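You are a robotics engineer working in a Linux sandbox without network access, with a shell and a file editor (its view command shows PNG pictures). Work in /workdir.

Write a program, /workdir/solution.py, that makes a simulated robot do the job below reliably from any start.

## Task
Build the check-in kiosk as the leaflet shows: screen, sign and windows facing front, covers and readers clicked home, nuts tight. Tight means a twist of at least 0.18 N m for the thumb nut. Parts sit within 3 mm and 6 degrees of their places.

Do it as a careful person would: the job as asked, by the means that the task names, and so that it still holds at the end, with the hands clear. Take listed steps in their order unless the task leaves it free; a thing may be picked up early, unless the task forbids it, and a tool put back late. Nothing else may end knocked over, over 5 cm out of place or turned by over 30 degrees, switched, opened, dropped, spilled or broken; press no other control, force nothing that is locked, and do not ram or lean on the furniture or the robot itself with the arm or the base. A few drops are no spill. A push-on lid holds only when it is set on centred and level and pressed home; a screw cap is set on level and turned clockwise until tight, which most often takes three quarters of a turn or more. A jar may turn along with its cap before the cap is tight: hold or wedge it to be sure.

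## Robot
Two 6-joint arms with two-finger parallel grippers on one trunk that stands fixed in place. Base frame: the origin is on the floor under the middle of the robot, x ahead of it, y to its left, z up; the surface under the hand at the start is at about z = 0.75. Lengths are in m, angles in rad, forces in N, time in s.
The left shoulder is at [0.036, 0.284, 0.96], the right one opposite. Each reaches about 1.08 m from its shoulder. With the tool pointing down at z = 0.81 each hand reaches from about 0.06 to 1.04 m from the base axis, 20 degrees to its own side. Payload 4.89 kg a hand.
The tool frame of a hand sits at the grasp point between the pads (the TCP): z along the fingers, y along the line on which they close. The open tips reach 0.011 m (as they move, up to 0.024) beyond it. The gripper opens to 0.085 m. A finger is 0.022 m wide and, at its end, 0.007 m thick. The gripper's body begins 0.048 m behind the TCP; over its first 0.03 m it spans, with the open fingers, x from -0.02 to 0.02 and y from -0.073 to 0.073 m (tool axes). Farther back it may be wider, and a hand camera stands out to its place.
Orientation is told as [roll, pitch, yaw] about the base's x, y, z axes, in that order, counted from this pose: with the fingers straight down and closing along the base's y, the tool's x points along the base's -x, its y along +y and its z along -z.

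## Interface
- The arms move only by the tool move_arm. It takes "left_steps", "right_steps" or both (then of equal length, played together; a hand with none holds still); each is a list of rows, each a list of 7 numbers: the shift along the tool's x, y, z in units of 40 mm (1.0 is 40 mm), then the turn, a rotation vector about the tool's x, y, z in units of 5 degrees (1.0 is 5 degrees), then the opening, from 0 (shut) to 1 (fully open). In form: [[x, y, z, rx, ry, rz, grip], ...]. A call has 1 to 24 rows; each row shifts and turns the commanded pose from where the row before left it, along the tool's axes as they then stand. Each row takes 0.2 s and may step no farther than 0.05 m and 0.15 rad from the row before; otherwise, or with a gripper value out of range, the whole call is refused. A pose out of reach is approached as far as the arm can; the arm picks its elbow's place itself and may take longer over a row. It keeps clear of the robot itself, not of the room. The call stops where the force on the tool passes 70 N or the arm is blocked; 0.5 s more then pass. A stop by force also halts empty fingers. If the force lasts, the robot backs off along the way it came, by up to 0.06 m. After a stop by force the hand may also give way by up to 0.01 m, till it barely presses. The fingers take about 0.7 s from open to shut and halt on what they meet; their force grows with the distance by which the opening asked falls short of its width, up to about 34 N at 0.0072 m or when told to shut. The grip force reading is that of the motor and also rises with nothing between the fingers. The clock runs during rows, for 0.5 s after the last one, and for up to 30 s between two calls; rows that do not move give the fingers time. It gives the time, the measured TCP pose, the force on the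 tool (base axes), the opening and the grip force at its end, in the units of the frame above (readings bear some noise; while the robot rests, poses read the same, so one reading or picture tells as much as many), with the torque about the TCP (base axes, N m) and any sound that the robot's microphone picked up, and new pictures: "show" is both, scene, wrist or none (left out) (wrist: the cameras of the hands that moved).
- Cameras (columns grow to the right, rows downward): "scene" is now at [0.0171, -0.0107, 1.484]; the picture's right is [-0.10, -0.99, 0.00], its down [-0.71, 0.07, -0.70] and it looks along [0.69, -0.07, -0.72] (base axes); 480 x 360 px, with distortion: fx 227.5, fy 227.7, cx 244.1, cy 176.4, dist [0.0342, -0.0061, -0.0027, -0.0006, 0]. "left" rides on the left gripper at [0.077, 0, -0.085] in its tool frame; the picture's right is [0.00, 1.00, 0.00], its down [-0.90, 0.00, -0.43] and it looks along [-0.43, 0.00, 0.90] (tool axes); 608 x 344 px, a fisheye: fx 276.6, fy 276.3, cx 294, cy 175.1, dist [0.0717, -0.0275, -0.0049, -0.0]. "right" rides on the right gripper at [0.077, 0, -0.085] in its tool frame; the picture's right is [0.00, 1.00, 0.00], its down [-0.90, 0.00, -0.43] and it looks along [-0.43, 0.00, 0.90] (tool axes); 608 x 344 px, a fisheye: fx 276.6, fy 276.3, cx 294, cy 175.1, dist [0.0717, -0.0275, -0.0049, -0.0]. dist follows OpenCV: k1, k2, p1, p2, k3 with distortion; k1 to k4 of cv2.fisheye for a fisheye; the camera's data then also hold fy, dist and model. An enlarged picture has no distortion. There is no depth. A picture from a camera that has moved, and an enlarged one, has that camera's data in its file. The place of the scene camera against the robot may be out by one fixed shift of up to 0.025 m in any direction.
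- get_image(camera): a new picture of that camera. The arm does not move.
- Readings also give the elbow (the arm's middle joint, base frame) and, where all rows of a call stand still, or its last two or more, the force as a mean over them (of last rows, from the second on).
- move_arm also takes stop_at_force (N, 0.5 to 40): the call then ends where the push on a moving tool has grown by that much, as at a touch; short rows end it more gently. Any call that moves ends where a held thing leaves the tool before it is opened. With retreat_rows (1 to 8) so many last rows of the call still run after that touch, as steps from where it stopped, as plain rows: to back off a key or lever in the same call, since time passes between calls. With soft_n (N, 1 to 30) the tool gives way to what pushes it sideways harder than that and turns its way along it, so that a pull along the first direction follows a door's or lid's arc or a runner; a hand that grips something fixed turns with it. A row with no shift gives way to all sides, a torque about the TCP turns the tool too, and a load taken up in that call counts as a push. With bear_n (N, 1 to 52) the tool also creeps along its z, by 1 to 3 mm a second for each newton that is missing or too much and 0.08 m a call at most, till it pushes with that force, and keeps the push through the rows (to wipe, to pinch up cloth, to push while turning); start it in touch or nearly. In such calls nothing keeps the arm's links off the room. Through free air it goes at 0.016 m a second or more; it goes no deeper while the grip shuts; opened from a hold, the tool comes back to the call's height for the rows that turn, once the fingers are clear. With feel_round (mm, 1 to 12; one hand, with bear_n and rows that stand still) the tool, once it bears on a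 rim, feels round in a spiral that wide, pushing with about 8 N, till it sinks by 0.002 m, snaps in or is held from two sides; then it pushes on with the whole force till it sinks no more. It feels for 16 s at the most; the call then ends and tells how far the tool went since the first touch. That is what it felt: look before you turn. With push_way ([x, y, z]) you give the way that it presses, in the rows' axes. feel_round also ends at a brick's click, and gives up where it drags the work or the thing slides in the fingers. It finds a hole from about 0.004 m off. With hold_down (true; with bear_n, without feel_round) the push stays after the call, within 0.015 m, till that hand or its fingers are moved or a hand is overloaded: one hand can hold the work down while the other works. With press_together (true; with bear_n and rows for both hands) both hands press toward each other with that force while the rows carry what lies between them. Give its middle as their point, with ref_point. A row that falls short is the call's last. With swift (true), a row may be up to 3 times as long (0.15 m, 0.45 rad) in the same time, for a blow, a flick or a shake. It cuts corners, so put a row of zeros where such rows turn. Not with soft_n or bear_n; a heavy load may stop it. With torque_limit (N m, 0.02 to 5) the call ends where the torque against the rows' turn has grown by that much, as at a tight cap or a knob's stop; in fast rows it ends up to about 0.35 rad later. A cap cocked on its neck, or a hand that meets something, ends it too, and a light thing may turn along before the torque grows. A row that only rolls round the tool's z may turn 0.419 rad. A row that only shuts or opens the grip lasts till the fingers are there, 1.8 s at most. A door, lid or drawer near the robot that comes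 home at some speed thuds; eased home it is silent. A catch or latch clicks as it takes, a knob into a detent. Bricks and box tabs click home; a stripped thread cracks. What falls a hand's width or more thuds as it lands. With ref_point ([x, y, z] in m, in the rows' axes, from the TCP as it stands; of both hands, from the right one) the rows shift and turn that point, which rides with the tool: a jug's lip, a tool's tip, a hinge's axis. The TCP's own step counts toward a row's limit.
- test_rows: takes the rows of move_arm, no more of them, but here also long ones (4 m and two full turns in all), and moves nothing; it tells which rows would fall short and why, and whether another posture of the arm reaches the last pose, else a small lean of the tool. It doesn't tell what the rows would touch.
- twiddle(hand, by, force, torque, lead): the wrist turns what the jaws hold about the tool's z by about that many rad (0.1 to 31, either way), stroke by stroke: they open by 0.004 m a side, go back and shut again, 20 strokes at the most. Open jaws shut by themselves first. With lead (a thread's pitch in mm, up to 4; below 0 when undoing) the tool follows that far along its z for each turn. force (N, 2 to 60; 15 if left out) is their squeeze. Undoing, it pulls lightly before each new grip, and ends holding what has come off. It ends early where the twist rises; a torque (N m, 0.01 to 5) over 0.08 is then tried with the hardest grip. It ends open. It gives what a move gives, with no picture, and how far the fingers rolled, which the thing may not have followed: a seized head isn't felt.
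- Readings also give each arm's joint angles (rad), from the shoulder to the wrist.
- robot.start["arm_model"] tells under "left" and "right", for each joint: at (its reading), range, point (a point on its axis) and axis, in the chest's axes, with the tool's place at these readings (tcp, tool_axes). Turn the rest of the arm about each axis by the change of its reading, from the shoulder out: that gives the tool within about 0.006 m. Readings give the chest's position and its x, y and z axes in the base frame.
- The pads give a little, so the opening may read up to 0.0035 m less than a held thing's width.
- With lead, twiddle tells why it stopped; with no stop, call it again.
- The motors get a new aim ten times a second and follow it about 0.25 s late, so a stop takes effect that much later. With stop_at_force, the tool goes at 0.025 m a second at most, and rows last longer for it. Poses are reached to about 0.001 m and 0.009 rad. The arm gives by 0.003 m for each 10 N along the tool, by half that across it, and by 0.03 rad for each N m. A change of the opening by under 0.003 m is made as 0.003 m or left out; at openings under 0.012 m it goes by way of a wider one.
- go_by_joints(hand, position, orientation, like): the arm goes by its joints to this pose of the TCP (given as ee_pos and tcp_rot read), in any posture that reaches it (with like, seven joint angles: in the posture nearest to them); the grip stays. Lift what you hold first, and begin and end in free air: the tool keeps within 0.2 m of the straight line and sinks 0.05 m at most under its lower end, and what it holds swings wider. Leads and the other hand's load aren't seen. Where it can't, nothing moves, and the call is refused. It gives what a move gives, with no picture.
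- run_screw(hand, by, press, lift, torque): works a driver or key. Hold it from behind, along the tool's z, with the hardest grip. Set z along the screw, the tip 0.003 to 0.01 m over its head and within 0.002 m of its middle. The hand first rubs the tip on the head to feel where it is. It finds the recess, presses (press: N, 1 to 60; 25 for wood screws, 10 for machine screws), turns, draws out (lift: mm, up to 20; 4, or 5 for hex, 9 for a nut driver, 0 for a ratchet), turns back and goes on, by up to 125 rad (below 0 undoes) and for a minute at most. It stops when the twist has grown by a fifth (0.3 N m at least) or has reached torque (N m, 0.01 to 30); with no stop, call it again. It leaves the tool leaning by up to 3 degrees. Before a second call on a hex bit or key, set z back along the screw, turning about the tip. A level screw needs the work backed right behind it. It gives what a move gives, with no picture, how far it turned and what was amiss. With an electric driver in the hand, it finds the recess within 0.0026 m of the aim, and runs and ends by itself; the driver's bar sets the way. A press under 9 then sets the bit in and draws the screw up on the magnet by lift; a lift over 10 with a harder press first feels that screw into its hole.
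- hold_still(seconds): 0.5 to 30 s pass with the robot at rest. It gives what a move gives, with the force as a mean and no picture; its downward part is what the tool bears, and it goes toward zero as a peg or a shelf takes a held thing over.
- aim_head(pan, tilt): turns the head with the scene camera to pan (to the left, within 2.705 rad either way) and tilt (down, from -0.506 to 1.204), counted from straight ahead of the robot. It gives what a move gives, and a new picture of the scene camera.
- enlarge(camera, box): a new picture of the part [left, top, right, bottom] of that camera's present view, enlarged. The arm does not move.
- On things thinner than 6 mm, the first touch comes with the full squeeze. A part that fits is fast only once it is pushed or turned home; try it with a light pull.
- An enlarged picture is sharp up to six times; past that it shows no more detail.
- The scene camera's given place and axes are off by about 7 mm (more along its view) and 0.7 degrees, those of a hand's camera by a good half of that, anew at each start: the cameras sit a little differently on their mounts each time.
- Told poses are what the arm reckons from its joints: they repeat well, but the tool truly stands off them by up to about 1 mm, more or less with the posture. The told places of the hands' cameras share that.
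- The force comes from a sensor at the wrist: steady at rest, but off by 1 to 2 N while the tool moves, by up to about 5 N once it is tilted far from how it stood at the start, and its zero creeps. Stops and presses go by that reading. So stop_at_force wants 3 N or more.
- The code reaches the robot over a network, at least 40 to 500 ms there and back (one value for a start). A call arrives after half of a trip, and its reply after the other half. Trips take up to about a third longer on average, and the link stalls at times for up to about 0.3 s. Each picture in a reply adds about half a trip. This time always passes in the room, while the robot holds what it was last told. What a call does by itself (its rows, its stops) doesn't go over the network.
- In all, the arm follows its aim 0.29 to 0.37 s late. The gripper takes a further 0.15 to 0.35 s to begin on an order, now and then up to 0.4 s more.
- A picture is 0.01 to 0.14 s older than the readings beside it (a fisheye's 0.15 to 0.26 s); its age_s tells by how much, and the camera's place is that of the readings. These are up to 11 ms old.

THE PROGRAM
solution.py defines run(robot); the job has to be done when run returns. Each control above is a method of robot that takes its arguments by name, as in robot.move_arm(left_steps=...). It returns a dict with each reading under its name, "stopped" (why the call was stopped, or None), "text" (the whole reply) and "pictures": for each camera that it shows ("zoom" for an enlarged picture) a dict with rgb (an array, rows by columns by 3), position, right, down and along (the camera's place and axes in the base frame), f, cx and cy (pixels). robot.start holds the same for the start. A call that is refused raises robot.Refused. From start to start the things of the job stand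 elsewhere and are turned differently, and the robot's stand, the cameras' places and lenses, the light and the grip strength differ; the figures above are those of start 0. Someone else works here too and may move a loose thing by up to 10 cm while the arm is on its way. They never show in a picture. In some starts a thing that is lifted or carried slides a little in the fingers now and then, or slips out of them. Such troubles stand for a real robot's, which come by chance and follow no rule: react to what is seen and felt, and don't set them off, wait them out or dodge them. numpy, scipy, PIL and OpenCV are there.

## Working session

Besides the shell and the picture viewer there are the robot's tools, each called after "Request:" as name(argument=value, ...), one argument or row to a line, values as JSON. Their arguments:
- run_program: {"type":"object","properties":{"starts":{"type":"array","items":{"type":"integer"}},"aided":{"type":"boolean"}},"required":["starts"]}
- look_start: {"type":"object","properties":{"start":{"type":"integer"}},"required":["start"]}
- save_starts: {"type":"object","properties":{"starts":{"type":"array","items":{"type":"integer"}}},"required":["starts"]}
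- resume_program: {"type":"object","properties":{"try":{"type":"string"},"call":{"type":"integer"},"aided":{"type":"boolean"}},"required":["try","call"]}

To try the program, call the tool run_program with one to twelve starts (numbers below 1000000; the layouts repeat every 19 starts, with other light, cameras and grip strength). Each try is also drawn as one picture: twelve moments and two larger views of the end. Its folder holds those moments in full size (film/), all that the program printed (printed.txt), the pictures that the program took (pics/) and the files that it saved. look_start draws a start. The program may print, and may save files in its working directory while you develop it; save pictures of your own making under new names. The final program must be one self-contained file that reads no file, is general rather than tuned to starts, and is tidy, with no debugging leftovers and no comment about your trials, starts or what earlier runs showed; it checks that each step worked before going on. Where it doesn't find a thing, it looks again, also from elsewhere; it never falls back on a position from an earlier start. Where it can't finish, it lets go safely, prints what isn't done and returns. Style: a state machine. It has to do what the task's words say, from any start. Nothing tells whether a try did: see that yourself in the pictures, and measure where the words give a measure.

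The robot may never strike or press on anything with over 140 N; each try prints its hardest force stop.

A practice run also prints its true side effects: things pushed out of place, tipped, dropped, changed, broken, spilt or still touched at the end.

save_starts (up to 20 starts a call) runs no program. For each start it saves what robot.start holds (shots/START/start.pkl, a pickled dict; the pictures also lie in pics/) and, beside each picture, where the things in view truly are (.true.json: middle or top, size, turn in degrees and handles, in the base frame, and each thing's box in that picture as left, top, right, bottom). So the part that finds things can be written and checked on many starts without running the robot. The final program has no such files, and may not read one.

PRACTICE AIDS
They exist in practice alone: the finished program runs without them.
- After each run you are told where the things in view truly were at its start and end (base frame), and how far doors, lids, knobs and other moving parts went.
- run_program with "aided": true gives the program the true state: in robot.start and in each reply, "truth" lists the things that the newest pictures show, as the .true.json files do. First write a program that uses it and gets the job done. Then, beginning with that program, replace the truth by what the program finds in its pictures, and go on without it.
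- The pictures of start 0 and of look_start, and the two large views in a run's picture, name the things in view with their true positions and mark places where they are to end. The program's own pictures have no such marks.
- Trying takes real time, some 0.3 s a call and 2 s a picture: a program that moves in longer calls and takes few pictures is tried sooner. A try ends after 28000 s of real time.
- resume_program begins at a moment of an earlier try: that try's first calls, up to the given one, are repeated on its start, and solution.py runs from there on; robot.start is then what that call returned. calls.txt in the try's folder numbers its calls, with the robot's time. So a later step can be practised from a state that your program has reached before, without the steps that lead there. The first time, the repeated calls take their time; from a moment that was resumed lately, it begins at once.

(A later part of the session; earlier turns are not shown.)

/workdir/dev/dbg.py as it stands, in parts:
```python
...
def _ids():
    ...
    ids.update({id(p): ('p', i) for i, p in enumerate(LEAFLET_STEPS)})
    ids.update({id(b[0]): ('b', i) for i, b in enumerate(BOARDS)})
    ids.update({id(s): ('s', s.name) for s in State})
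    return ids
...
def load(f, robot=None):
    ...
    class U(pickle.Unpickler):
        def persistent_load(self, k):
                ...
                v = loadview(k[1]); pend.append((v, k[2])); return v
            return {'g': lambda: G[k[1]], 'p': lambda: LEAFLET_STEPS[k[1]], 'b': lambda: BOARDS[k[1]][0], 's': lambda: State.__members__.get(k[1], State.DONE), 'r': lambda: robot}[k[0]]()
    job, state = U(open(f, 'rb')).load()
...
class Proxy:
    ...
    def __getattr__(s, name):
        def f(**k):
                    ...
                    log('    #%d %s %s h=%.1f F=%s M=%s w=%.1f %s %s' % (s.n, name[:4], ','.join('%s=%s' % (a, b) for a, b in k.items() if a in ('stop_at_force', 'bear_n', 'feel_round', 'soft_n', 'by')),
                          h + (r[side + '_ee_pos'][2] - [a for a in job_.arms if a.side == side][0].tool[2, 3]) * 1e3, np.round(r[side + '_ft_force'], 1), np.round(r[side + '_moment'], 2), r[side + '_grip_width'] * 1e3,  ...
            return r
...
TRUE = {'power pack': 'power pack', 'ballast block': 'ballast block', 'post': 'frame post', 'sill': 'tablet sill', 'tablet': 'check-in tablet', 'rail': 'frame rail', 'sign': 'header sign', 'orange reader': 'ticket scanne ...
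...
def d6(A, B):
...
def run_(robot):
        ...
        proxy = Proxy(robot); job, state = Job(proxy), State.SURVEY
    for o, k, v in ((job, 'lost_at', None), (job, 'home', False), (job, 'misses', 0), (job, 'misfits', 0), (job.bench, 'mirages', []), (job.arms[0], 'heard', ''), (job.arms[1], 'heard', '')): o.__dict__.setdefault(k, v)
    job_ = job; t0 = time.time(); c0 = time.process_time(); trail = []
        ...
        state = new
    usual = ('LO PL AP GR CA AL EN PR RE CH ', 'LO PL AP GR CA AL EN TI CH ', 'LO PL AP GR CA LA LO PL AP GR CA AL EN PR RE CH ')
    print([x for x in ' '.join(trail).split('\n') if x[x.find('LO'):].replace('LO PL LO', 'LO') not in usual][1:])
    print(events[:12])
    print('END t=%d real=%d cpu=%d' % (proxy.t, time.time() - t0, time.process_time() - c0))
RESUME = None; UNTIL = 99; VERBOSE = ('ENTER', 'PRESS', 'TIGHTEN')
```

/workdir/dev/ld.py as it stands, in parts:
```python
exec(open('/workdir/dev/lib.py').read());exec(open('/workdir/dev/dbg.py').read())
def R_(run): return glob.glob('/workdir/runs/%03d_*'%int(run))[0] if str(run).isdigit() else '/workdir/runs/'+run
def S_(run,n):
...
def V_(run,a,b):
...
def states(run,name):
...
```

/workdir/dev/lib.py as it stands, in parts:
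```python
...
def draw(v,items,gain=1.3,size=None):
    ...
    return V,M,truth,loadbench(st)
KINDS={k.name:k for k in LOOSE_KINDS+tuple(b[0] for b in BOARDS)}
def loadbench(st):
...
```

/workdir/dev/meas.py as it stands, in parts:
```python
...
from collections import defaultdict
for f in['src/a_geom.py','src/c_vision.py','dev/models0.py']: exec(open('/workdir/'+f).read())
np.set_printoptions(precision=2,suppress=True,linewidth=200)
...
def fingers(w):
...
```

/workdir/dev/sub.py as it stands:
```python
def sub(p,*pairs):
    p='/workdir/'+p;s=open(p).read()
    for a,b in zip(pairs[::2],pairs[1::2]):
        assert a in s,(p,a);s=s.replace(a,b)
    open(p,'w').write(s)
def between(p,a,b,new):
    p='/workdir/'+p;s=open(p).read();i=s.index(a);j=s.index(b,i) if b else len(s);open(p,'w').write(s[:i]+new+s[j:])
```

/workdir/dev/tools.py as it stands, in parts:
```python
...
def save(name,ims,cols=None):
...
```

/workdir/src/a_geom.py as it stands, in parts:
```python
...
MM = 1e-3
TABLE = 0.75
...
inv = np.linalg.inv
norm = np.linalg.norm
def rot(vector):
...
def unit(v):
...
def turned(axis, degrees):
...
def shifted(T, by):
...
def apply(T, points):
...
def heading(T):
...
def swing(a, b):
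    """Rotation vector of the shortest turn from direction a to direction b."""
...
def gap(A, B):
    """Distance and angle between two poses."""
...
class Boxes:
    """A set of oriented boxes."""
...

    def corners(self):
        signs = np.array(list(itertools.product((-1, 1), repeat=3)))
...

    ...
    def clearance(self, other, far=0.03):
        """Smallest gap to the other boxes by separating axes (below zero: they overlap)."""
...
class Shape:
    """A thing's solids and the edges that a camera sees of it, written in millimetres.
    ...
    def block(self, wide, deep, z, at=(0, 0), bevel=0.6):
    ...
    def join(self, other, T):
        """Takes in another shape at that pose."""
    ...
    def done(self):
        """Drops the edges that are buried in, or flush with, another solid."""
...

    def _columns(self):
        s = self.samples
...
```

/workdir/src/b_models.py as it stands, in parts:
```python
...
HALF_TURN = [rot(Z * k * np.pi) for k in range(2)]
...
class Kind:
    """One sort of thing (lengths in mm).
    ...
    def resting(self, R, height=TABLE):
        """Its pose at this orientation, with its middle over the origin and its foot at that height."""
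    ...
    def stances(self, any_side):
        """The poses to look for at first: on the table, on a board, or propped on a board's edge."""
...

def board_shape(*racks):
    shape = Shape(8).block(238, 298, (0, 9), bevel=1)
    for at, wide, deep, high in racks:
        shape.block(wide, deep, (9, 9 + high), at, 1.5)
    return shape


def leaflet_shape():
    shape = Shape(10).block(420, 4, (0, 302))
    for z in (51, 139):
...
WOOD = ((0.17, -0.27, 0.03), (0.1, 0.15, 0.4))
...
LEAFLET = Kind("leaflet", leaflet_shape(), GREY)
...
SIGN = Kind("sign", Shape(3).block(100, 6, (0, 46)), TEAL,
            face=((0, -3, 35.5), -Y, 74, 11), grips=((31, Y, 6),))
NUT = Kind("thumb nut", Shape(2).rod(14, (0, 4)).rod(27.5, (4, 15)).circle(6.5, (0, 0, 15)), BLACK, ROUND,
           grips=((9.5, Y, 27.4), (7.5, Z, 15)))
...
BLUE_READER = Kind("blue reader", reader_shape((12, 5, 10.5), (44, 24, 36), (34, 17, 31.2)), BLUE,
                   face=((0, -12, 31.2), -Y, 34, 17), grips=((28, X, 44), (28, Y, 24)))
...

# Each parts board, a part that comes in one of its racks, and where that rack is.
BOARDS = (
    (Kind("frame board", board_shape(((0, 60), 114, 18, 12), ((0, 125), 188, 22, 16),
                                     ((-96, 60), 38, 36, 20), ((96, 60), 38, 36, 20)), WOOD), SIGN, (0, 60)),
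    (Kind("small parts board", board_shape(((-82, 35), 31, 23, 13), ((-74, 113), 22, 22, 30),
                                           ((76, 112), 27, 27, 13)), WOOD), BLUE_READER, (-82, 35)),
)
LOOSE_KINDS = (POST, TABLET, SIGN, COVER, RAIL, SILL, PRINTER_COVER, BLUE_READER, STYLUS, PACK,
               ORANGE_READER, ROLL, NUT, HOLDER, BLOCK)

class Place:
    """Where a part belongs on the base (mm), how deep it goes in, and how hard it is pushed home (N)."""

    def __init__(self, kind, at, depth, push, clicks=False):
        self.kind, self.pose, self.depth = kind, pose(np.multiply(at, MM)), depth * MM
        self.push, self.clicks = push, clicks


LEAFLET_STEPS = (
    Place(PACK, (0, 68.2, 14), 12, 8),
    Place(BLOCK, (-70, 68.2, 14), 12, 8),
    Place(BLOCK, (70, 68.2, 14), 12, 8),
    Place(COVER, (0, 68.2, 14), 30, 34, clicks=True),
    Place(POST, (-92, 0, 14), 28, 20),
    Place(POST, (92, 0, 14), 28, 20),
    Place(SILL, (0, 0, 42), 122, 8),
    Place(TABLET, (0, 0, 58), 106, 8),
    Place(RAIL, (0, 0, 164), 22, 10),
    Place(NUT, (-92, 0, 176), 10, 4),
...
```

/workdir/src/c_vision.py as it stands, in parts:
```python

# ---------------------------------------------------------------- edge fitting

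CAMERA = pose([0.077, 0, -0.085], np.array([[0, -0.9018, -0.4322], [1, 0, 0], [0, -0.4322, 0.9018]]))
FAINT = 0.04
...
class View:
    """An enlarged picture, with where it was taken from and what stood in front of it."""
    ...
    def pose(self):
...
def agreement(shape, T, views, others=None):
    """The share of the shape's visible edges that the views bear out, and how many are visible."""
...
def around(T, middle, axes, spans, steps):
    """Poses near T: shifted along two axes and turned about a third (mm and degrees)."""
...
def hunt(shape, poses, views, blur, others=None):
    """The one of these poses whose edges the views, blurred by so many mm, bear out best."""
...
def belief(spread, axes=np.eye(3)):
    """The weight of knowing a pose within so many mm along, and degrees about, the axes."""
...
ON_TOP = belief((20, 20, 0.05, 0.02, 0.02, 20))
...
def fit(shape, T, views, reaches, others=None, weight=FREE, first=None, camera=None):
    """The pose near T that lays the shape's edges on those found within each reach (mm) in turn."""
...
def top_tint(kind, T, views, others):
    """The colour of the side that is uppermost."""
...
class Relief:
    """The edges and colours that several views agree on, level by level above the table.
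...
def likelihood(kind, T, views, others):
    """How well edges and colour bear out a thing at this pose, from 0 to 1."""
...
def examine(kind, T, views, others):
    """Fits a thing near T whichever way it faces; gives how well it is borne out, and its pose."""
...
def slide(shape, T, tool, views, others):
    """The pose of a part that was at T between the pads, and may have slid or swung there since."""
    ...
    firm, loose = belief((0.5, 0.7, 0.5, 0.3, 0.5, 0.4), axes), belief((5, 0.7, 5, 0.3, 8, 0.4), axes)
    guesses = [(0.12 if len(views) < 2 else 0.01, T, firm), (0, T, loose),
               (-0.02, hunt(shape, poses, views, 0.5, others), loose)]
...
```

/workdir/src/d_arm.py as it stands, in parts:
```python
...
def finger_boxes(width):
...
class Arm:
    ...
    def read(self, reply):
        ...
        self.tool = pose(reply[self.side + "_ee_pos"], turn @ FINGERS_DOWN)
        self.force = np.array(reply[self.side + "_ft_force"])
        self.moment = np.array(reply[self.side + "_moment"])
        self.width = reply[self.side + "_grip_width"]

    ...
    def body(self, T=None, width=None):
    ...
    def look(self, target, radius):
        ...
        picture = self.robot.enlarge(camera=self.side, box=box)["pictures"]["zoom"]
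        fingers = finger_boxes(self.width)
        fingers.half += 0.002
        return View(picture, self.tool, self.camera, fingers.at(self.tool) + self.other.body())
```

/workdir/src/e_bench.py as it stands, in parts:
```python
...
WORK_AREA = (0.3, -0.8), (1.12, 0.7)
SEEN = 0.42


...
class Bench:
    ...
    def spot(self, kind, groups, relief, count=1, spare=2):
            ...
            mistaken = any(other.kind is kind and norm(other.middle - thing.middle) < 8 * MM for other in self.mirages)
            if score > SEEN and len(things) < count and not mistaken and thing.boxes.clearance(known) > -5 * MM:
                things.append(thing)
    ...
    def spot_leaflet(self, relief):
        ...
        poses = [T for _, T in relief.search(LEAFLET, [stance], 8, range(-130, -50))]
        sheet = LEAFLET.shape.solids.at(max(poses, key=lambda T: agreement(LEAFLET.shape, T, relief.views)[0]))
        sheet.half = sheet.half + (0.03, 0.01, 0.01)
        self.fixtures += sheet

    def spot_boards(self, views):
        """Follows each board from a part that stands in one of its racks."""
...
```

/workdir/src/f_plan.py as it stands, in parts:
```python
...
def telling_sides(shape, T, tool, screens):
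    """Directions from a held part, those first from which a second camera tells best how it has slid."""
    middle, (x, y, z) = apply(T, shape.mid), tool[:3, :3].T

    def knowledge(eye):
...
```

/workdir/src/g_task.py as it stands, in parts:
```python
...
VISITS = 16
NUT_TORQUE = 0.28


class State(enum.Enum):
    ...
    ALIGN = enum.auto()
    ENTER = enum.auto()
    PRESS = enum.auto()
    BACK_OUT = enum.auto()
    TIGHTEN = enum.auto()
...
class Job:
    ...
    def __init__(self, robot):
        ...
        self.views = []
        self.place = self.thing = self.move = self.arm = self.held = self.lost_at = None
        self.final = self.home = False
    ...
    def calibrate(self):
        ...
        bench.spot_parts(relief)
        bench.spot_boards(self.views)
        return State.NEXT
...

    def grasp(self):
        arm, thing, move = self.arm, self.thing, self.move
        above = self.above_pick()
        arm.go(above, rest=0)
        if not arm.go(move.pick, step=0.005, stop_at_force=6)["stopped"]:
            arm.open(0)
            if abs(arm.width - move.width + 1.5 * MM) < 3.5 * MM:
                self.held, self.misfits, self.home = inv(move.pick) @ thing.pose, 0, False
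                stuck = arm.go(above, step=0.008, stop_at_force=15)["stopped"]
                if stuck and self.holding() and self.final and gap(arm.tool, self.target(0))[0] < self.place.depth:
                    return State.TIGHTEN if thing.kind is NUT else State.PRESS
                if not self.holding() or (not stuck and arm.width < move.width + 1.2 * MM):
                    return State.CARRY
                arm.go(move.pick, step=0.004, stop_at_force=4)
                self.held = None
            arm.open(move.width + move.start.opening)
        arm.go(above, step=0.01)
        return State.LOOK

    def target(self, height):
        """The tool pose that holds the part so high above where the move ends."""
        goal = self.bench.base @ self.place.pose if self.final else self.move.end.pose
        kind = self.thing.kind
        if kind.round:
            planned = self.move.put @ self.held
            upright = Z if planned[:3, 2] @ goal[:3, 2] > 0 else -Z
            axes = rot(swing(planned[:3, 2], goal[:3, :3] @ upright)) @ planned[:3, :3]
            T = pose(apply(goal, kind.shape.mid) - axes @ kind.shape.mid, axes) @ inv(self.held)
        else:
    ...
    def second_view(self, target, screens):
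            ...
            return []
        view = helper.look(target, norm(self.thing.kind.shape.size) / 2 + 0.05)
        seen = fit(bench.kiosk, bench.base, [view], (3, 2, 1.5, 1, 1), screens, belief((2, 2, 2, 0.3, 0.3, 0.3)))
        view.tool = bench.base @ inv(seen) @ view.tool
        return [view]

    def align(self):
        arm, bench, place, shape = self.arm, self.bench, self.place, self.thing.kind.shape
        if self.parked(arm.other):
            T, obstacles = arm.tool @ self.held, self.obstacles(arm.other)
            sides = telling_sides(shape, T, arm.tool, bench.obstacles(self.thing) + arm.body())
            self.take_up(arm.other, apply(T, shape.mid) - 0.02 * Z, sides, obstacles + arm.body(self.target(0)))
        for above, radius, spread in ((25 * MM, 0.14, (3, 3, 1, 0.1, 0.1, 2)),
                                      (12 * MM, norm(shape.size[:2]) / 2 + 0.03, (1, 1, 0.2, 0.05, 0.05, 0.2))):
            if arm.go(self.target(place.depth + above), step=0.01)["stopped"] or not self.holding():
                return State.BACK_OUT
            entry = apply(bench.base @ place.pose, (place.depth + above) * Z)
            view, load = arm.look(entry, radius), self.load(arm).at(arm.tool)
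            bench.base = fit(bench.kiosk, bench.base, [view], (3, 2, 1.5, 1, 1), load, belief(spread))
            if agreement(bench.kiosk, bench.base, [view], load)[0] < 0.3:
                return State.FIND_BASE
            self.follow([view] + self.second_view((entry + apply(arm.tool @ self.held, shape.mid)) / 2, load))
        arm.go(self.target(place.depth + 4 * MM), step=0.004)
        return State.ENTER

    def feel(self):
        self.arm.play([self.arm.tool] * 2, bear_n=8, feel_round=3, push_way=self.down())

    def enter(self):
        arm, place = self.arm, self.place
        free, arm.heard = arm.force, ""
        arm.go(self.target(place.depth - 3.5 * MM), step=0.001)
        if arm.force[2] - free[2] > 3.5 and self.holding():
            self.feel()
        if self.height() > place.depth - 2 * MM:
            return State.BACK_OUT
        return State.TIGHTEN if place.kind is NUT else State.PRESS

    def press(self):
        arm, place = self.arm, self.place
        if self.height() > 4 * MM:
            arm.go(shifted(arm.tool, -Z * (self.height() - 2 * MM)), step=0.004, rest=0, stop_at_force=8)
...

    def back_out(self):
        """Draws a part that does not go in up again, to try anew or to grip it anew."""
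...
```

```bash
cd /workdir && python - <<'E'
exec(open('dev/sub.py').read())
between('src/e_bench.py','    def spot_boards(self, views):',None,'''    def spot_boards(self, relief):
        for kind in BOARDS:
            others, shape = self.obstacles(), kind.shape
            poses = [fit(shape, T @ turned(Z, turn), relief.views, (6, 4, 3, 2), others, ON_TOP)
                     for _, T in relief.search(kind, [kind.resting(np.eye(3))], 6) for turn in (0, 180)]
            self.boards.append(Thing(kind, max(poses, key=lambda T: agreement(shape, T, relief.views, others)[0])))
''')
between('src/b_models.py','# Each parts board','LOOSE_KINDS','''BOARDS = (
    Kind("frame board", board_shape(((0, 60), 114, 18, 12), ((0, 125), 188, 22, 16),
                                    ((-96, 60), 38, 36, 20), ((96, 60), 38, 36, 20)), WOOD),
    Kind("small parts board", board_shape(((-82, 35), 31, 23, 13), ((-74, 113), 22, 22, 30),
                                          ((76, 112), 27, 27, 13)), WOOD),
)
''')
sub('src/g_task.py','bench.spot_boards(self.views)','bench.spot_boards(relief)')
sub('dev/dbg.py','id(b[0])','id(b)','BOARDS[k[1]][0]','BOARDS[k[1]]')
sub('dev/lib.py','tuple(b[0] for b in BOARDS)','BOARDS')
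E
cat > dev/x.py <<'E'
exec(open('/workdir/dev/ld.py').read())
for r in sorted(glob.glob('/workdir/runs/022*')+glob.glob('/workdir/runs/019*'))+['021_start15']:
    job,st=S_(os.path.basename(r),95);b=job.bench;old=b.boards;b.boards=[];t=time.time()
    if len(job.views)<20: job.views=V_(os.path.basename(r),0,68)
    b.spot_boards(Relief(job.views,*WORK_AREA))
    print(r[-8:],[(x.middle[:2],round(np.degrees(heading(x.pose))),round(agreement(x.kind.shape,x.pose,job.views,b.obstacles(x))[0],2)) for x in b.boards],'old',[x.middle[:2] for x in old],round(time.time()-t), [(t.middle,t.pose[2,:3]) for t in b.loose if t.kind is BLUE_READER])
E
OMP_NUM_THREADS=1 python dev/x.py | sed 's/array//g; s/np.float64//g'
```

```text
9_start0 [(([0.706, 0.213]), -90, (0.6)), (([ 0.684, -0.401]), -88, (0.56))] old [([0.705, 0.213]), ([ 0.684, -0.401])] 10 [(([ 0.716, -0.318,  0.785]), ([0.001, 0.023, 1.   ]))]
9_start2 [(([0.708, 0.274]), -90, (0.5)), (([ 0.705, -0.311]), -90, (0.59))] old [([0.702, 0.274]), ([ 0.705, -0.311])] 10 [(([ 0.739, -0.229,  0.784]), ([-0.008, -0.005,  1.   ]))]
9_start3 [(([0.705, 0.312]), -90, (0.59)), (([ 0.705, -0.311]), -90, (0.56))] old [([0.709, 0.312]), ([ 0.705, -0.312])] 9 [(([ 0.74 , -0.229,  0.783]), ([0.004, 0.019, 1.   ]))]
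9_start7 [(([0.608, 0.202]), -91, (0.58)), (([0.594, 0.202]), 89, (0.53))] old [([0.609, 0.202]), ([ 0.605, -0.411])] 9 [(([ 0.639, -0.329,  0.784]), ([ 0.005, -0.023,  1.   ]))]
_start11 [(([0.655, 0.212]), -90, (0.53)), (([0.655, 0.213]), 90, (0.49))] old [([0.655, 0.212])] 9 []
2_start4 [(([0.704, 0.312]), -90, (0.59)), (([ 0.705, -0.312]), -90, (0.56))] old [([0.704, 0.312]), ([ 0.705, -0.312])] 9 [(([ 0.74 , -0.23 ,  0.784]), ([0.008, 0.043, 0.999]))]
2_start5 [(([0.657, 0.263]), -89, (0.46)), (([ 0.655, -0.363]), -90, (0.49))] old [([0.656, 0.262]), ([ 0.655, -0.363])] 8 [(([ 0.69 , -0.281,  0.785]), ([-0.012,  0.003,  1.   ]))]
2_start6 [(([0.555, 0.212]), 90, (0.47)), (([0.556, 0.212]), 90, (0.6))] old [([0.554, 0.212]), ([ 0.558, -0.409])] 8 [(([ 0.594, -0.328,  0.785]), ([ 0.001, -0.01 ,  1.   ]))]
2_start8 [(([0.607, 0.261]), -90, (0.49)), (([ 0.605, -0.362]), -90, (0.6))] old [([0.606, 0.261]), ([ 0.605, -0.362])] 8 [(([ 0.638, -0.28 ,  0.784]), ([-0.01 ,  0.022,  1.   ]))]
2_start9 [(([0.655, 0.162]), -90, (0.52)), (([ 0.656, -0.46 ]), -90, (0.52))] old [([0.655, 0.162]), ([ 0.656, -0.461])] 9 [(([ 0.691, -0.379,  0.783]), ([0.004, 0.051, 0.999]))]
_start15 [(([0.754, 0.162]), -90, (0.57)), (([0.754, 0.162]), 90, (0.56))] old [([0.755, 0.162]), ([ 0.749, -0.418])] 10 [(([ 0.783, -0.335,  0.784]), ([-0.012, -0.002,  1.   ]))]
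```

```bash
cd /workdir && python - <<'E'
exec(open('dev/sub.py').read())
between('src/e_bench.py','    def spot_boards(self, relief):',None,'''    def spot_boards(self, relief):
        """Finds the two boards by their outlines, and then which racks stand on which, and which way round."""
        shape, views, others = TRAY.shape, relief.views, self.obstacles()
        poses = [fit(shape, T, views, (6, 4, 3, 2), others, ON_TOP)
                 for _, T in relief.search(TRAY, [TRAY.resting(np.eye(3))], 16)]
        poses.sort(key=lambda T: -agreement(shape, T, views, others)[0])
        second = next((T for T in poses if gap(T, poses[0])[0] > shape.size[0]), poses[0])
        self.boards = [Thing(TRAY, poses[0]), Thing(TRAY, second)]
        for racks in RACKS:
            options = [fit(racks, board.pose @ turned(Z, turn), views, (2, 1.5), others, ON_TOP)
                       for board in self.boards for turn in (0, 180)]
            self.fixtures += racks.solids.at(max(options, key=lambda T: agreement(racks, T, views, others)[0]))
''')
between('src/b_models.py','BOARDS = (','LOOSE_KINDS','''TRAY = Kind("parts board", Shape(8).block(238, 298, (0, 9), bevel=1), WOOD, HALF_TURN)
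RACKS = (racks_shape(((0, 60), 114, 18, 12), ((0, 125), 188, 22, 16),
                     ((-96, 60), 38, 36, 20), ((96, 60), 38, 36, 20)),
         racks_shape(((-82, 35), 31, 23, 13), ((-74, 113), 22, 22, 30), ((76, 112), 27, 27, 13)))
''')
between('src/b_models.py','def board_shape','def leaflet_shape','''def racks_shape(*racks):
    shape = Shape(4)
    for at, wide, deep, high in racks:
        shape.block(wide, deep, (9, 9 + high), at, 1.5)
    return shape.done()


''')
sub('dev/dbg.py',"    ids.update({id(b): ('b', i) for i, b in enumerate(BOARDS)})\n","","BOARDS[k[1]]","Kind('old board', Shape(8).block(238, 298, (0, 9)).join(RACKS[k[1]], np.eye(4)), WOOD)")
sub('dev/lib.py','LOOSE_KINDS+BOARDS','LOOSE_KINDS')
E
cat > dev/x.py <<'E'
exec(open('/workdir/dev/ld.py').read())
for r in sorted(glob.glob('/workdir/runs/022*')+glob.glob('/workdir/runs/019*'))+['021_start15']:
    job,st=S_(os.path.basename(r),95);b=job.bench;old=b.boards;b.boards=[];t=time.time();o=b.obstacles()
    if len(job.views)<20: job.views=V_(os.path.basename(r),0,68)
    b.spot_boards(Relief(job.views,*WORK_AREA))
    print(r[-8:],[(x.middle[:2],round(np.degrees(heading(x.pose))),round(agreement(x.kind.shape,x.pose,job.views,o)[0],2)) for x in b.boards],b.fixtures.mid[[2,6],:2].ravel(),round(time.time()-t),[[round(agreement(rk,x.pose@turned(Z,a),job.views,o)[0],2) for x in b.boards for a in (0,180)] for rk in RACKS])
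E
OMP_NUM_THREADS=1 python dev/x.py | sed 's/array//g; s/np.float64//g; s/[()]//g'
```

```text
9_start0 [[0.705, 0.213], 90, 0.62, [ 0.685, -0.401], 92, 0.6] [ 0.766  0.213  0.717 -0.318] 5 [[0.11, 0.53, 0.05, 0.07], [0.09, 0.13, 0.03, 0.4]]
9_start2 [[ 0.705, -0.311], 90, 0.64, [0.689, 0.274], 90, 0.6] [ 0.749  0.275  0.739 -0.229] 5 [[0.05, 0.09, 0.23, 0.24], [0.03, 0.43, 0.07, 0.21]]
9_start3 [[0.704, 0.312], 90, 0.65, [ 0.706, -0.312], 90, 0.61] [ 0.765  0.312  0.739 -0.23 ] 5 [[0.03, 0.45, 0.05, 0.1], [0.07, 0.1, 0.03, 0.42]]
9_start7 [[ 0.606, -0.411], 90, 0.57, [0.617, 0.202], 89, 0.53] [ 0.677  0.201  0.64  -0.329] 5 [[0.04, 0.09, 0.17, 0.2], [0.02, 0.33, 0.13, 0.23]]
_start11 [[0.655, 0.213], 90, 0.55, [ 0.655, -0.412], 90, 0.53] [ 0.715  0.213  0.69  -0.33 ] 6 [[0.15, 0.48, 0.05, 0.07], [0.11, 0.12, 0.07, 0.34]]
2_start4 [[ 0.705, -0.312], 90, 0.57, [0.691, 0.312], 90, 0.55] [ 0.631  0.312  0.739 -0.23 ] 6 [[0.06, 0.1, 0.28, 0.23], [0.06, 0.51, 0.09, 0.19]]
2_start5 [[ 0.657, -0.364], 90, 0.55, [0.656, 0.262], 90, 0.53] [ 0.716  0.262  0.692 -0.282] 5 [[0.05, 0.07, 0.11, 0.45], [0.03, 0.3, 0.08, 0.12]]
2_start6 [[ 0.559, -0.409], 89, 0.66, [0.556, 0.212], 90, 0.61] [ 0.616  0.212  0.595 -0.329] 4 [[0.04, 0.1, 0.13, 0.41], [0.06, 0.42, 0.22, 0.18]]
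2_start8 [[ 0.605, -0.362], 90, 0.67, [0.593, 0.261], 90, 0.47] [ 0.653  0.261  0.639 -0.28 ] 5 [[0.06, 0.1, 0.18, 0.24], [0.07, 0.36, 0.03, 0.17]]
2_start9 [[ 0.656, -0.46 ], 90, 0.55, [0.642, 0.162], 90, 0.5] [ 0.702  0.162  0.69  -0.378] 5 [[0.05, 0.09, 0.13, 0.22], [0.03, 0.4, 0.07, 0.15]]
_start15 [[ 0.75 , -0.419], 92, 0.56, [0.763, 0.162], 90, 0.56] [ 0.823  0.162  0.782 -0.335] 6 [[0.05, 0.1, 0.08, 0.2], [0.04, 0.46, 0.21, 0.24]]
```

```bash
cd /workdir && python - <<'E'
exec(open('dev/sub.py').read())
between('src/e_bench.py','    def spot_boards(self, relief):',None,'''    def spot_boards(self, relief):
        others = self.obstacles()
        for kind in BOARDS:
            shape = kind.shape
            poses = [fit(shape, T @ turned(Z, turn), relief.views, (6, 4, 3, 2), others, ON_TOP)
                     for _, T in relief.search(kind, [kind.resting(np.eye(3))], 16) for turn in (0, 180)
                     if all(gap(T, board.pose)[0] > shape.size[0] for board in self.boards)]
            if poses:
                best = max(poses, key=lambda T: agreement(shape, T, relief.views, others)[0])
                self.boards.append(Thing(kind, best))
''')
between('src/b_models.py','TRAY = Kind','LOOSE_KINDS','''BOARDS = (
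    Kind("frame board", board_shape(((0, 60), 114, 18, 12), ((0, 125), 188, 22, 16),
                                    ((-96, 60), 38, 36, 20), ((96, 60), 38, 36, 20)), WOOD),
    Kind("small parts board", board_shape(((-82, 35), 31, 23, 13), ((-74, 113), 22, 22, 30),
                                          ((76, 112), 27, 27, 13)), WOOD),
)
''')
between('src/b_models.py','def racks_shape','def leaflet_shape','''def board_shape(*racks):
    shape = Shape(10).block(238, 298, (0, 9), bevel=1)
    shape.spacing = 5
    for at, wide, deep, high in racks:
        shape.block(wide, deep, (9, 9 + high), at, 1.5)
    return shape


''')
sub('dev/dbg.py',"    ids.update({id(s): ('s'","    ids.update({id(b): ('b', i) for i, b in enumerate(BOARDS)})\n    ids.update({id(s): ('s'","Kind('old board', Shape(8).block(238, 298, (0, 9)).join(RACKS[k[1]], np.eye(4)), WOOD)","BOARDS[k[1]]")
E
cat > dev/x.py <<'E'
exec(open('/workdir/dev/ld.py').read())
for r in sorted(glob.glob('/workdir/runs/022*')+glob.glob('/workdir/runs/019*'))+['021_start15']:
    job,st=S_(os.path.basename(r),95);b=job.bench;old=b.boards;b.boards=[];t=time.time();o=b.obstacles()
    if len(job.views)<20: job.views=V_(os.path.basename(r),0,68)
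    b.spot_boards(Relief(job.views,*WORK_AREA))
    print(r[-8:],[(x.middle[:2],round(np.degrees(heading(x.pose))),[round(agreement(x.kind.shape,x.pose@turned(Z,a),job.views,o)[0],2) for a in (0,180)]) for x in b.boards],round(time.time()-t))
E
OMP_NUM_THREADS=1 python dev/x.py | sed 's/array//g; s/np.float64//g; s/[()]//g'
```

```text
9_start0 [[0.703, 0.212], -91, [0.4, 0.24], [ 0.684, -0.401], -88, [0.54, 0.34]] 21
9_start2 [[0.708, 0.274], -90, [0.48, 0.35], [ 0.705, -0.311], -90, [0.57, 0.35]] 27
9_start3 [[0.828, 0.312], 90, [0.38, 0.13], [ 0.705, -0.311], -89, [0.55, 0.33]] 25
9_start7 [[0.609, 0.202], -91, [0.56, 0.43], [ 0.605, -0.411], -90, [0.5, 0.34]] 23
_start11 [[0.653, 0.213], -91, [0.42, 0.29], [ 0.654, -0.412], -89, [0.43, 0.35]] 19
2_start4 [[0.707, 0.312], -89, [0.43, 0.28], [ 0.705, -0.312], -90, [0.56, 0.34]] 27
2_start5 [[0.653, 0.263], -91, [0.38, 0.22], [ 0.655, -0.364], -90, [0.5, 0.33]] 23
2_start6 [[0.557, 0.212], -89, [0.43, 0.38], [ 0.558, -0.409], -91, [0.56, 0.37]] 16
2_start8 [[0.729, 0.261], 89, [0.33, 0.09], [ 0.604, -0.362], -90, [0.58, 0.44]] 15
2_start9 [[0.653, 0.162], -89, [0.39, 0.29], [ 0.656, -0.461], -89, [0.51, 0.32]] 17
_start15 [[0.755, 0.162], -90, [0.55, 0.26], [ 0.75 , -0.418], -88, [0.52, 0.31]] 18
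```

```bash
cd /workdir && python - <<'E'
exec(open('dev/sub.py').read())
between('src/e_bench.py','    def spot_boards(self, relief):',None,'''    def spot_boards(self, relief):
        """Follows each board from a part that stands in one of its racks, or else looks for the board itself."""
        for kind, racked, at in BOARDS:
            poses = [pose((*thing.pose[:2, 3], TABLE), rot(Z * heading(thing.pose)) @ turn) @ pose(np.multiply(at, -MM))
                     for thing in self.loose if thing.kind is racked and thing.pose[2, 2] > 0.95 for turn in HALF_TURN]
            if not poses:
                poses = [T for _, T in relief.search(kind, [kind.resting(np.eye(3))], 16)
                         if all(gap(T, board.pose)[0] > kind.shape.size[0] for board in self.boards)]
            others = self.obstacles()
            poses = [fit(kind.shape, T, relief.views, (6, 4, 3, 2), others, ON_TOP) for T in poses]
            poses.sort(key=lambda T: -agreement(kind.shape, T, relief.views, others)[0])
            self.boards += [Thing(kind, T) for T in poses[:1]]
''')
between('src/b_models.py','BOARDS = (','LOOSE_KINDS','''# Each parts board, a part that comes in one of its racks, and where that rack is.
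BOARDS = (
    (Kind("frame board", board_shape(((0, 60), 114, 18, 12), ((0, 125), 188, 22, 16),
                                     ((-96, 60), 38, 36, 20), ((96, 60), 38, 36, 20)), WOOD), SIGN, (0, 60, 0)),
    (Kind("small parts board", board_shape(((-82, 35), 31, 23, 13), ((-74, 113), 22, 22, 30),
                                           ((76, 112), 27, 27, 13)), WOOD), BLUE_READER, (-82, 35, 0)),
)
''')
sub('src/b_models.py','''    shape = Shape(10).block(238, 298, (0, 9), bevel=1)
    shape.spacing = 5
''','''    shape = Shape(8).block(238, 298, (0, 9), bevel=1)
''')
sub('dev/dbg.py',"id(b): ('b'","id(b[0]): ('b'","BOARDS[k[1]]","BOARDS[k[1]][0]")
E
cat > dev/x.py <<'E'
exec(open('/workdir/dev/ld.py').read())
job,st=S_('022_start11',95);b=job.bench;b.boards=[];rel=Relief(job.views,*WORK_AREA)
print([t.kind.name for t in b.loose])
b.spot_boards(rel);print([(x.middle[:2],round(np.degrees(heading(x.pose)))) for x in b.boards]);b.boards=[]
o=b.obstacles()
for s,T in rel.search(BLUE_READER,BLUE_READER.stances(False),6):
    sc,T2=examine(BLUE_READER,T,job.views,o);print(s,T[:3,3],sc,T2[:3,3],T2[2,:3],agreement(BLUE_READER.shape,T2,job.views,o),top_tint(BLUE_READER,T2,job.views,o),BLUE_READER.shape.solids.at(T).clearance(o))
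for t in b.loose: print(t.kind.name,t.middle,round(likelihood(t.kind,t.pose,job.views,b.obstacles(t)),2),end='; ')
E
OMP_NUM_THREADS=1 python dev/x.py | sed 's/array//g; s/np.float64//g; s/[()]//g'
```

```text
['post', 'post', 'tablet', 'sign', 'ballast cover', 'rail', 'sill', 'printer cover', 'stylus', 'power pack', 'orange reader', 'label roll', 'thumb nut', 'thumb nut', 'stylus holder', 'ballast block', 'ballast block']
[[0.655, 0.212], -90, [ 0.655, -0.412], -90]
205.56921 [ 0.688 -0.33   0.759] 0.4088909036860934 [ 0.688 -0.331  0.819] [ 0.01  0.02 -1.  ] 0.39628502624066825, 2014 [-0.222  0.45  -0.111] 0.008999999999999947
115.6753 [ 0.69  -0.316  0.759] 0.25107901842883706 [ 0.689 -0.314  0.817] [-0.098  0.05  -0.994] 0.25363730428183995, 1895 [-0.195  0.418 -0.109] 0.008999999999999947
102.633255 [ 0.69  -0.344  0.759] 0.25439375287158933 [ 0.689 -0.344  0.817] [-0.022 -0.012 -1.   ] 0.2534794109990843, 1842 [-0.199  0.429 -0.105] 0.008999999999999947
95.48192 [0.647 0.212 0.751] 0.159663054798477 [0.664 0.21  0.805] [ 0.035 -0.341 -0.94 ] 0.2980642423455368, 1837 [ 0.073 -0.099 -0.111] -0.01988238614453222
94.51544 [0.647 0.194 0.751] 0.15984477920413348 [0.664 0.194 0.805] [ 0.021 -0.339 -0.941] 0.30679957066714586, 1815 [ 0.091 -0.113 -0.127] -0.019883032755164953
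94.34585 [0.647 0.23  0.751] 0.14891021344267685 [0.664 0.229 0.804] [ 0.027 -0.333 -0.942] 0.29796854786616506, 1802 [ 0.108 -0.148 -0.081] -0.019881739533899486
post [0.715 0.117 0.844] 0.61; post [0.716 0.308 0.844] 0.58; tablet [0.78  0.212 0.81 ] 0.7; sign [0.716 0.212 0.781] 0.62; ballast cover [0.535 0.213 0.776] 0.72; rail [0.654 0.213 0.768] 0.69; sill [0.601 0.213 0.767] 0.74; printer cover [ 0.689 -0.412  0.78 ] 0.51; stylus [ 0.767 -0.336  0.806] 0.45; power pack [ 0.49  -0.528  0.772] 0.55; orange reader [ 0.833 -0.359  0.766] 0.53; label roll [ 0.61  -0.486  0.774] 0.5; thumb nut [ 0.543 -0.371  0.766] 0.56; thumb nut [ 0.541 -0.452  0.768] 0.57; stylus holder [ 0.843 -0.479  0.762] 0.51; ballast block [ 0.577 -0.553  0.765] 0.54; ballast block [ 0.513 -0.315  0.774] 0.55; 
```

```bash
cd /workdir && python - <<'E'
exec(open('dev/sub.py').read())
sub('src/e_bench.py','SEEN = 0.42\n','GLIMPSED, SEEN = 0.33, 0.42\n','if score > SEEN and','if score > GLIMPSED and','thing.pose[2, 2] > 0.95','abs(thing.pose[2, 2]) > 0.95')
sub('src/d_arm.py','''        self.force = np.array(reply[self.side + "_ft_force"])
        self.moment = np.array(reply[self.side + "_moment"])
''','''        self.force = np.array(reply.get(self.side + "_mean force", reply[self.side + "_ft_force"]))
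''')
between('src/b_models.py','class Place:','LEAFLET_STEPS','''class Place:
    """Where a part belongs on the base (mm), how deep it goes in, and how hard it is pushed home (N).

    A part that spans both posts goes in end by end: ends says how far out those are, and how
    far each may keep back from its post as it goes in.
    """

    def __init__(self, kind, at, depth, push, clicks=False, ends=None):
        self.kind, self.pose, self.depth = kind, pose(np.multiply(at, MM)), depth * MM
        self.push, self.clicks, self.ends = push, clicks, ends


''')
sub('src/b_models.py','(0, 0, 42), 122, 8)','(0, 0, 42), 122, 8, ends=(86, 1.4))','(0, 0, 58), 106, 8)','(0, 0, 58), 106, 8, ends=(86, 1.4))','(0, 0, 164), 22, 10)','(0, 0, 164), 22, 10, ends=(92, 0))')
sub('src/a_geom.py','''    def corners(self):''','''    def grown(self, by):
        return Boxes(self.mid, self.half + by, self.axes)

    def corners(self):''',
'''    def _columns(self):''','''    def travel(self, A, B):
        """How far its corners move, at the most, from one pose to another."""
        corners = self.solids.corners()
        return norm(apply(A, corners) - apply(B, corners), axis=1).max()

    def _columns(self):''')
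sub('src/e_bench.py','''        sheet = LEAFLET.shape.solids.at(max(poses, key=lambda T: agreement(LEAFLET.shape, T, relief.views)[0]))
        sheet.half = sheet.half + (0.03, 0.01, 0.01)
        self.fixtures += sheet
''','''        best = max(poses, key=lambda T: agreement(LEAFLET.shape, T, relief.views)[0])
        self.fixtures += LEAFLET.shape.solids.at(best).grown((0.03, 0.01, 0.01))
''')
sub('src/d_arm.py','''        fingers = finger_boxes(self.width)
        fingers.half += 0.002
        return View(picture, self.tool, self.camera, fingers.at(self.tool) + self.other.body())''','''        fingers = finger_boxes(self.width).grown(0.002).at(self.tool)
        return View(picture, self.tool, self.camera, fingers + self.other.body())''')
between('src/c_vision.py','    guesses = [(0.12 if len','\n\n# ------' if False else None,'''    guesses = (T, firm), (T, loose), (hunt(shape, poses, views, 0.5, others), loose)
    fits = [fit(shape, guess, views, (2, 1.5, 1, 1), others, weight) for guess, weight in guesses]
    doubt = 0.08 if len(views) > 1 else 0.15
    return max(fits, key=lambda found: agreement(shape, found, views, others)[0]
               - doubt * min(shape.travel(T, found) / 0.006, 1))
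''')
sub('src/f_plan.py','''    middle, (x, y, z) = apply(T, shape.mid), tool[:3, :3].T
''','''    middle, (x, y, z) = apply(T, shape.mid), tool[:3, :3].T
''')
sub('src/g_task.py','NUT_TORQUE = 0.28\n','''NUT_TORQUE = 0.28
HOPS = sorted((1.2 * np.array([0.87 * i, j + i % 2 / 2]) for i in range(-2, 3) for j in range(-2, 3 - i % 2)), key=norm)
''','    ENTER = enum.auto()\n','    ENTER = enum.auto()\n    THREAD = enum.auto()\n')
between('src/g_task.py','    def grasp(self):','    def target(self','''    def grasp(self):
        arm, thing, move = self.arm, self.thing, self.move
        above = self.above_pick()
        arm.go(above, rest=0)
        if arm.go(move.pick, step=0.005, stop_at_force=6)["stopped"]:
            arm.go(shifted(arm.tool, way_up(arm.tool) * 2 * MM))
        if gap(arm.tool, move.pick)[0] < 5 * MM:
            arm.open(0)
            if abs(arm.width - move.width + 1.5 * MM) < 3.5 * MM:
                self.held, self.misfits, self.home = inv(arm.tool) @ thing.pose, 0, False
                self.free, arm.heard = arm.force, ""
                if self.started():
                    return State.TIGHTEN if thing.kind is NUT else State.PRESS
                stuck = arm.go(above, step=0.008, stop_at_force=12)["stopped"]
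                if not self.holding() or (not stuck and arm.width < move.width + 1.2 * MM):
                    return State.CARRY
                arm.go(move.pick, step=0.004, stop_at_force=4)
                self.held = None
            arm.open(move.width + move.start.opening)
        arm.go(above, step=0.01)
        return State.LOOK

    def started(self):
        """Whether the part stands in the mouth of its place already, the right way round."""
        off, turn = gap(self.arm.tool, self.target(self.height()))
        return self.final and self.height() < self.place.depth and off < 4 * MM and turn < 0.15

''')
between('src/g_task.py','        view = helper.look(target','    def back_out','''        view = helper.look(target, norm(self.thing.kind.shape.size) / 2 + 0.05)
        poses = around(bench.base, target, view.pose[:3, :3].T, (4, 4, 0.6), (0.5, 0.5, 0.3))
        seen = fit(bench.kiosk, hunt(bench.kiosk, poses, [view], 0.4, screens), [view], (1.5, 1.5, 1, 1), screens,
                   belief((2, 2, 2, 0.3, 0.3, 0.3)))
        view.tool = bench.base @ inv(seen) @ view.tool
        return [view]

    def bring_helper(self):
        """Takes the other hand's camera to a new side from which it sees the held part well."""
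        arm, helper, shape = self.arm, self.arm.other, self.thing.kind.shape
        tool = self.target(self.place.depth + 15 * MM)
        middle = apply(tool @ self.held, shape.mid)
        screens = self.bench.obstacles(self.thing).grown(5 * MM) + arm.body(tool)
        used = unit(apply(helper.tool, CAMERA[:3, 3]) - middle) * (not self.parked(helper))
        sides = [side for side in telling_sides(shape, tool @ self.held, tool, screens) if side @ used < 0.85]
        obstacles = self.obstacles(helper)
        for roll in range(0, 360, 20 if self.place.kind is NUT else 360):
            obstacles += arm.body(self.target(0) @ turned(Z, roll))
        self.take_up(helper, middle - 0.01 * Z, sides, obstacles)

    def align(self):
        arm, bench, place, shape = self.arm, self.bench, self.place, self.thing.kind.shape
        self.bring_helper()
        wide = 25 * MM, 0.14, (3, 3, 1, 0.1, 0.1, 2)
        close = 12 * MM, norm(shape.size[:2]) / 2 + 0.03, (1, 1, 0.2, 0.05, 0.05, 0.2)
        for count, (above, radius, spread) in enumerate([wide] + [close] * 3):
            if arm.go(self.target(place.depth + above), step=0.01)["stopped"] or not self.holding():
                return State.BACK_OUT
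            entry = apply(bench.base @ place.pose, (place.depth + above) * Z)
            view, load, before = arm.look(entry, radius), self.load(arm).at(arm.tool), self.held
            bench.base = fit(bench.kiosk, bench.base, [view], (3, 2, 1.5, 1, 1), load, belief(spread))
            if agreement(bench.kiosk, bench.base, [view], load)[0] < 0.3:
                return State.FIND_BASE
            self.follow([view] + self.second_view((entry + apply(arm.tool @ self.held, shape.mid)) / 2, load))
            if count and shape.travel(before, self.held) < 2.5 * MM:
                break
        arm.go(self.target(place.depth + 4 * MM), step=0.004, rest=3)
        self.free, arm.heard = arm.force, ""
        return State.THREAD if place.ends else State.ENTER

    def enter(self):
        arm, place = self.arm, self.place
        arm.go(self.target(place.depth - 3.5 * MM), step=0.001, rest=3)
        if arm.force[2] - self.free[2] > 3 and self.holding():
            arm.play([arm.tool] * 2, bear_n=8, feel_round=3, push_way=self.down())
        if self.height() > place.depth - 2 * MM:
            return State.BACK_OUT
        return State.TIGHTEN if place.kind is NUT else State.PRESS

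    def poised(self, x, y, z):
        """The tool pose that holds a long part off its entry by x, and by y and z at either end (mm)."""
        place = self.place
        entry = shifted(self.bench.base @ place.pose, place.depth * Z)
        axes = rot(swing(X, np.array([2 * place.ends[0], y[1] - y[0], z[1] - z[0]])))
        return entry @ pose(np.array([x, np.mean(y), np.mean(z)]) * MM, axes) @ inv(entry) @ self.target(place.depth)

    def dips(self, above, *below):
        """Whether the part sinks to these poses without meeting anything; if not, it is raised again."""
        arm = self.arm
        arm.go(above, step=0.003, rest=3)
        free = arm.force
        for T in below:
            if arm.go(T, step=0.001, rest=3)["stopped"] or arm.force[2] - free[2] > 1.8:
                arm.go(above, step=0.002, rest=0)
                return False
        return True

    def thread(self):
        """Feels one end of a long part into its post, and then the other."""
        back, depths = self.place.ends[1], (3, -2.5, -5)
        for x, y in HOPS:
            if not self.holding() or self.dips(*(self.poised(x + back, (y, y), (z, z + 8)) for z in depths)):
                for dx, dy in HOPS:
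                    poses = [self.poised(x + dx - back, (y, y + dy), (-5, z)) for z in depths]
                    if not self.holding() or self.dips(*poses):
                        self.arm.go(self.poised(x + dx / 2, (y, y + dy), (-7, -7)), step=0.001, rest=3)
                        return State.PRESS
                break
        return State.BACK_OUT

    def press(self):
        arm, place, snags = self.arm, self.place, 0
        while self.height() > 4 * MM and snags < 2 and self.holding():
            way = 0.2 * MM * (arm.force - self.free) * (1, 1, 0) - Z * min(self.height() - 2 * MM, 0.028)
            snags += bool(arm.go(shifted(arm.tool, way), step=0.004, rest=3, stop_at_force=8)["stopped"])
        for push in (place.push, place.push + 14):
            if not self.holding() or self.height() > 0.035:
                break
            arm.play([arm.tool] * 8, bear_n=push, push_way=self.down())
            self.home = "snap" in arm.heard if place.clicks else self.height() < 2.5 * MM
            if self.home:
                return State.RELEASE
        return State.BACK_OUT

''')
sub('src/g_task.py','self.held = self.lost_at = None','self.held = self.lost_at = self.free = None')
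sub('dev/dbg.py',"VERBOSE = ('ENTER', 'PRESS', 'TIGHTEN')","VERBOSE = ('ENTER', 'PRESS', 'TIGHTEN', 'THREAD')","(job, 'home', False),","(job, 'home', False), (job, 'free', job.arms[0].force),",
"'LO PL AP GR CA AL EN TI CH ',","'LO PL AP GR CA AL EN TI CH ', 'LO PL AP GR CA AL TH PR RE CH ', ' ',",
"np.round(r[side + '_ft_force'], 1)","np.round(r.get(side + '_mean force', r[side + '_ft_force']), 1)",
"if x[x.find('LO'):].replace('LO PL LO', 'LO') not in usual][1:])","if ' '.join(w for w in x.split(' ') if w.isupper() or not w).replace('LO PL LO', 'LO') not in usual and not x.endswith(' FI')][1:])")
E
grep -c "mean force" runs/022_start8/texts.txt; grep -n "mean" dev/*.py | grep -v "np.mean\|\.mean(" | head -3; python - <<'E'
import pickle,glob
d=pickle.load(open(glob.glob('/workdir/shots/*/start.pkl')[0],'rb'));print(list(d))
E
cat > dev/replay.py <<'E'
exec(open('/workdir/dev/ld.py').read())
import copy
Job.follow=_follow;Job.in_place=_in_place
Job.bring_helper=lambda s:None
class Out(Exception): pass
res=[]
for run in sys.argv[1:]:
  for a,b in states(run,'ALIGN'):
    job,st=S_(run,a)
    if st is not State.ALIGN or job.held is None: continue
    vs=V_(run,a,b);q=list(vs)
    if len(vs)<2: continue
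    def look(self,*a_):
        if not q or q[0].camera.side!=self.side: raise Out
        v=q.pop(0);self.tool=v.tool;return v
    Arm.look=look;Arm.go=lambda s,*a,**k:{'stopped':None}
    job.parked=lambda arm: not q or q[0].camera.side!=arm.side
    try: job.align()
    except Out: pass
    own=[v for v in vs if v.camera.side==job.arm.side][-1];T=own.tool@job.held;kind=job.thing.kind;m=apply(T,kind.shape.mid)
    ts=[t for t in own.truth or [] if t['name']==TRUE.get(kind.name,kind.name)]
    old=S_(run,b)[0].held
    if not ts or old is None: continue
    t=min(ts,key=lambda t:norm(m-t['centre']))
    def e(H):
        T=own.tool@H;return norm(apply(T,kind.shape.mid)-t['centre'])*1e3,abs(np.degrees(np.arccos(abs(T[2,2])))-min(t['tilt'],180-t['tilt']))
    res.append((*e(old),*e(job.held)))
    if kind.shape.travel(old,job.held)>.0012 or max(res[-1])>2.8: print(run,a,kind.name,np.round(res[-1],1),round(kind.shape.travel(old,job.held)*1e3,1))
print(np.mean(res,0),len(res))
E
(OMP_NUM_THREADS=1 python dev/replay.py 022_start5 022_start11 022_start8 021_start15 > /tmp/a.txt 2>&1 &); OMP_NUM_THREADS=1 python dev/replay.py 022_start4 022_start9 022_start6 020_start2; sleep 5; cat /tmp/a.txt
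```

```text
812
dev/dbg.py:48:                          h + (r[side + '_ee_pos'][2] - [a for a in job_.arms if a.side == side][0].tool[2, 3]) * 1e3, np.round(r.get(side + '_mean force', r[side + '_ft_force']), 1), np.round(r[side + '_moment'], 2), r[side + '_grip_width'] * 1e3, str(r['stopped'] or '').replace('stopped in row ', '').replace('the force on the tool changed by as much as was asked; the commanded pose now lies on the row', 'TOUCH')[:60], r.get('heard') or ''))
['stopped', 'text', 't', 'left_ee_pos', 'left_tcp_rot', 'left_ft_force', 'left_moment', 'left_grip_width', 'left_grasp_force', 'left_joint angles', 'left_elbow', 'right_ee_pos', 'right_tcp_rot', 'right_ft_force', 'right_moment', 'right_grip_width', 'right_grasp_force', 'right_joint angles', 'right_elbow', 'chest position', 'chest axes', 'head pan, tilt', 'pictures', 'arm_model']
022_start4 295 sill [1.3 3.9 1.4 3.9] 0.2
022_start4 388 thumb nut [2.5 1.9 1.2 1.6] 2.4
022_start4 494 stylus holder [1.5 0.7 1.  0.7] 1.7
022_start4 526 label roll [0.9 0.4 1.4 0.2] 1.5
020_start2 387 thumb nut [0.7 2.8 0.8 2.5] 0.3
[1.178 0.64  1.167 0.646] 55
022_start5 352 tablet [1.3 0.3 2.4 0.5] 2.5
022_start5 367 tablet [1.4 0.5 1.  0.4] 1.5
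022_start5 381 tablet [0.9 0.3 1.9 0.4] 2.6
022_start5 435 tablet [21.7 27.6 31.9 28.3] 11.5
022_start5 448 tablet [1.4 9.3 5.3 9.9] 5.4
022_start11 552 sign [1.4 0.3 2.8 0.2] 1.9
022_start11 606 stylus holder [ 6.8 16.6  1.   0.3] 13.7
022_start11 622 stylus holder [ 5.3 17.5  2.2  3.1] 10.2
022_start11 635 stylus holder [ 4.9 17.8  4.8 17.8] 0.1
022_start8 506 thumb nut [6.5 1.3 5.  1. ] 1.5
[1.767 2.024 1.913 1.562] 59
```

```bash
cd /workdir && cat > dev/x.py <<'E'
exec(open('/workdir/dev/ld.py').read())
ims=[]
for run,n in (('022_start5',360),('022_start11',560),('022_start4',303)):
    job,st=S_(run,n);vs=V_(run,n-3,n);b=job.bench;arm=job.arm
    T=vs[0].tool@job.held;ld=job.thing.kind.shape.solids.at(T);sh=job.thing.kind.shape
    v=vs[1];t0=v.tool.copy();arm.other.look=lambda *a:v;tgt=apply(T,sh.mid)
    job.second_view(tgt,ld);print(run,d6(shifted(t0,tgt-t0[:3,3]),v.tool@inv(t0)@shifted(t0,tgt-t0[:3,3])),agreement(b.kiosk,b.base,[v],ld))
    T2=slide(sh,T,vs[0].tool,vs,b.obstacles(job.thing));print(d6(T,T2))
    for v in vs: ims.append(draw(v,[(sh,T2),(b.kiosk,b.base)],1.4,520))
save('a',ims[1::2]+ims[0::2],3)
E
OMP_NUM_THREADS=1 python dev/x.py
```

```text
022_start5 [-0.4  2.6 -0.3] [-0.3  0.1  0.4] (np.float64(0.6449824741741131), 490)
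[0.4 1.7 0.1] [ 0.  -0.2 -0. ]
022_start11 [0.  0.1 0. ] [-0.  0.  0.] (np.float64(0.8278181955256102), 329)
[-0.   0.1  0.1] [-0.1  0.2 -0. ]
022_start4 [-1.  -1.1 -2.6] [ 0.2 -0.2 -0.1] (np.float64(0.754240579839705), 666)
[ 0.  -0.  -0.2] [ 0.1 -0.1 -0. ]
```

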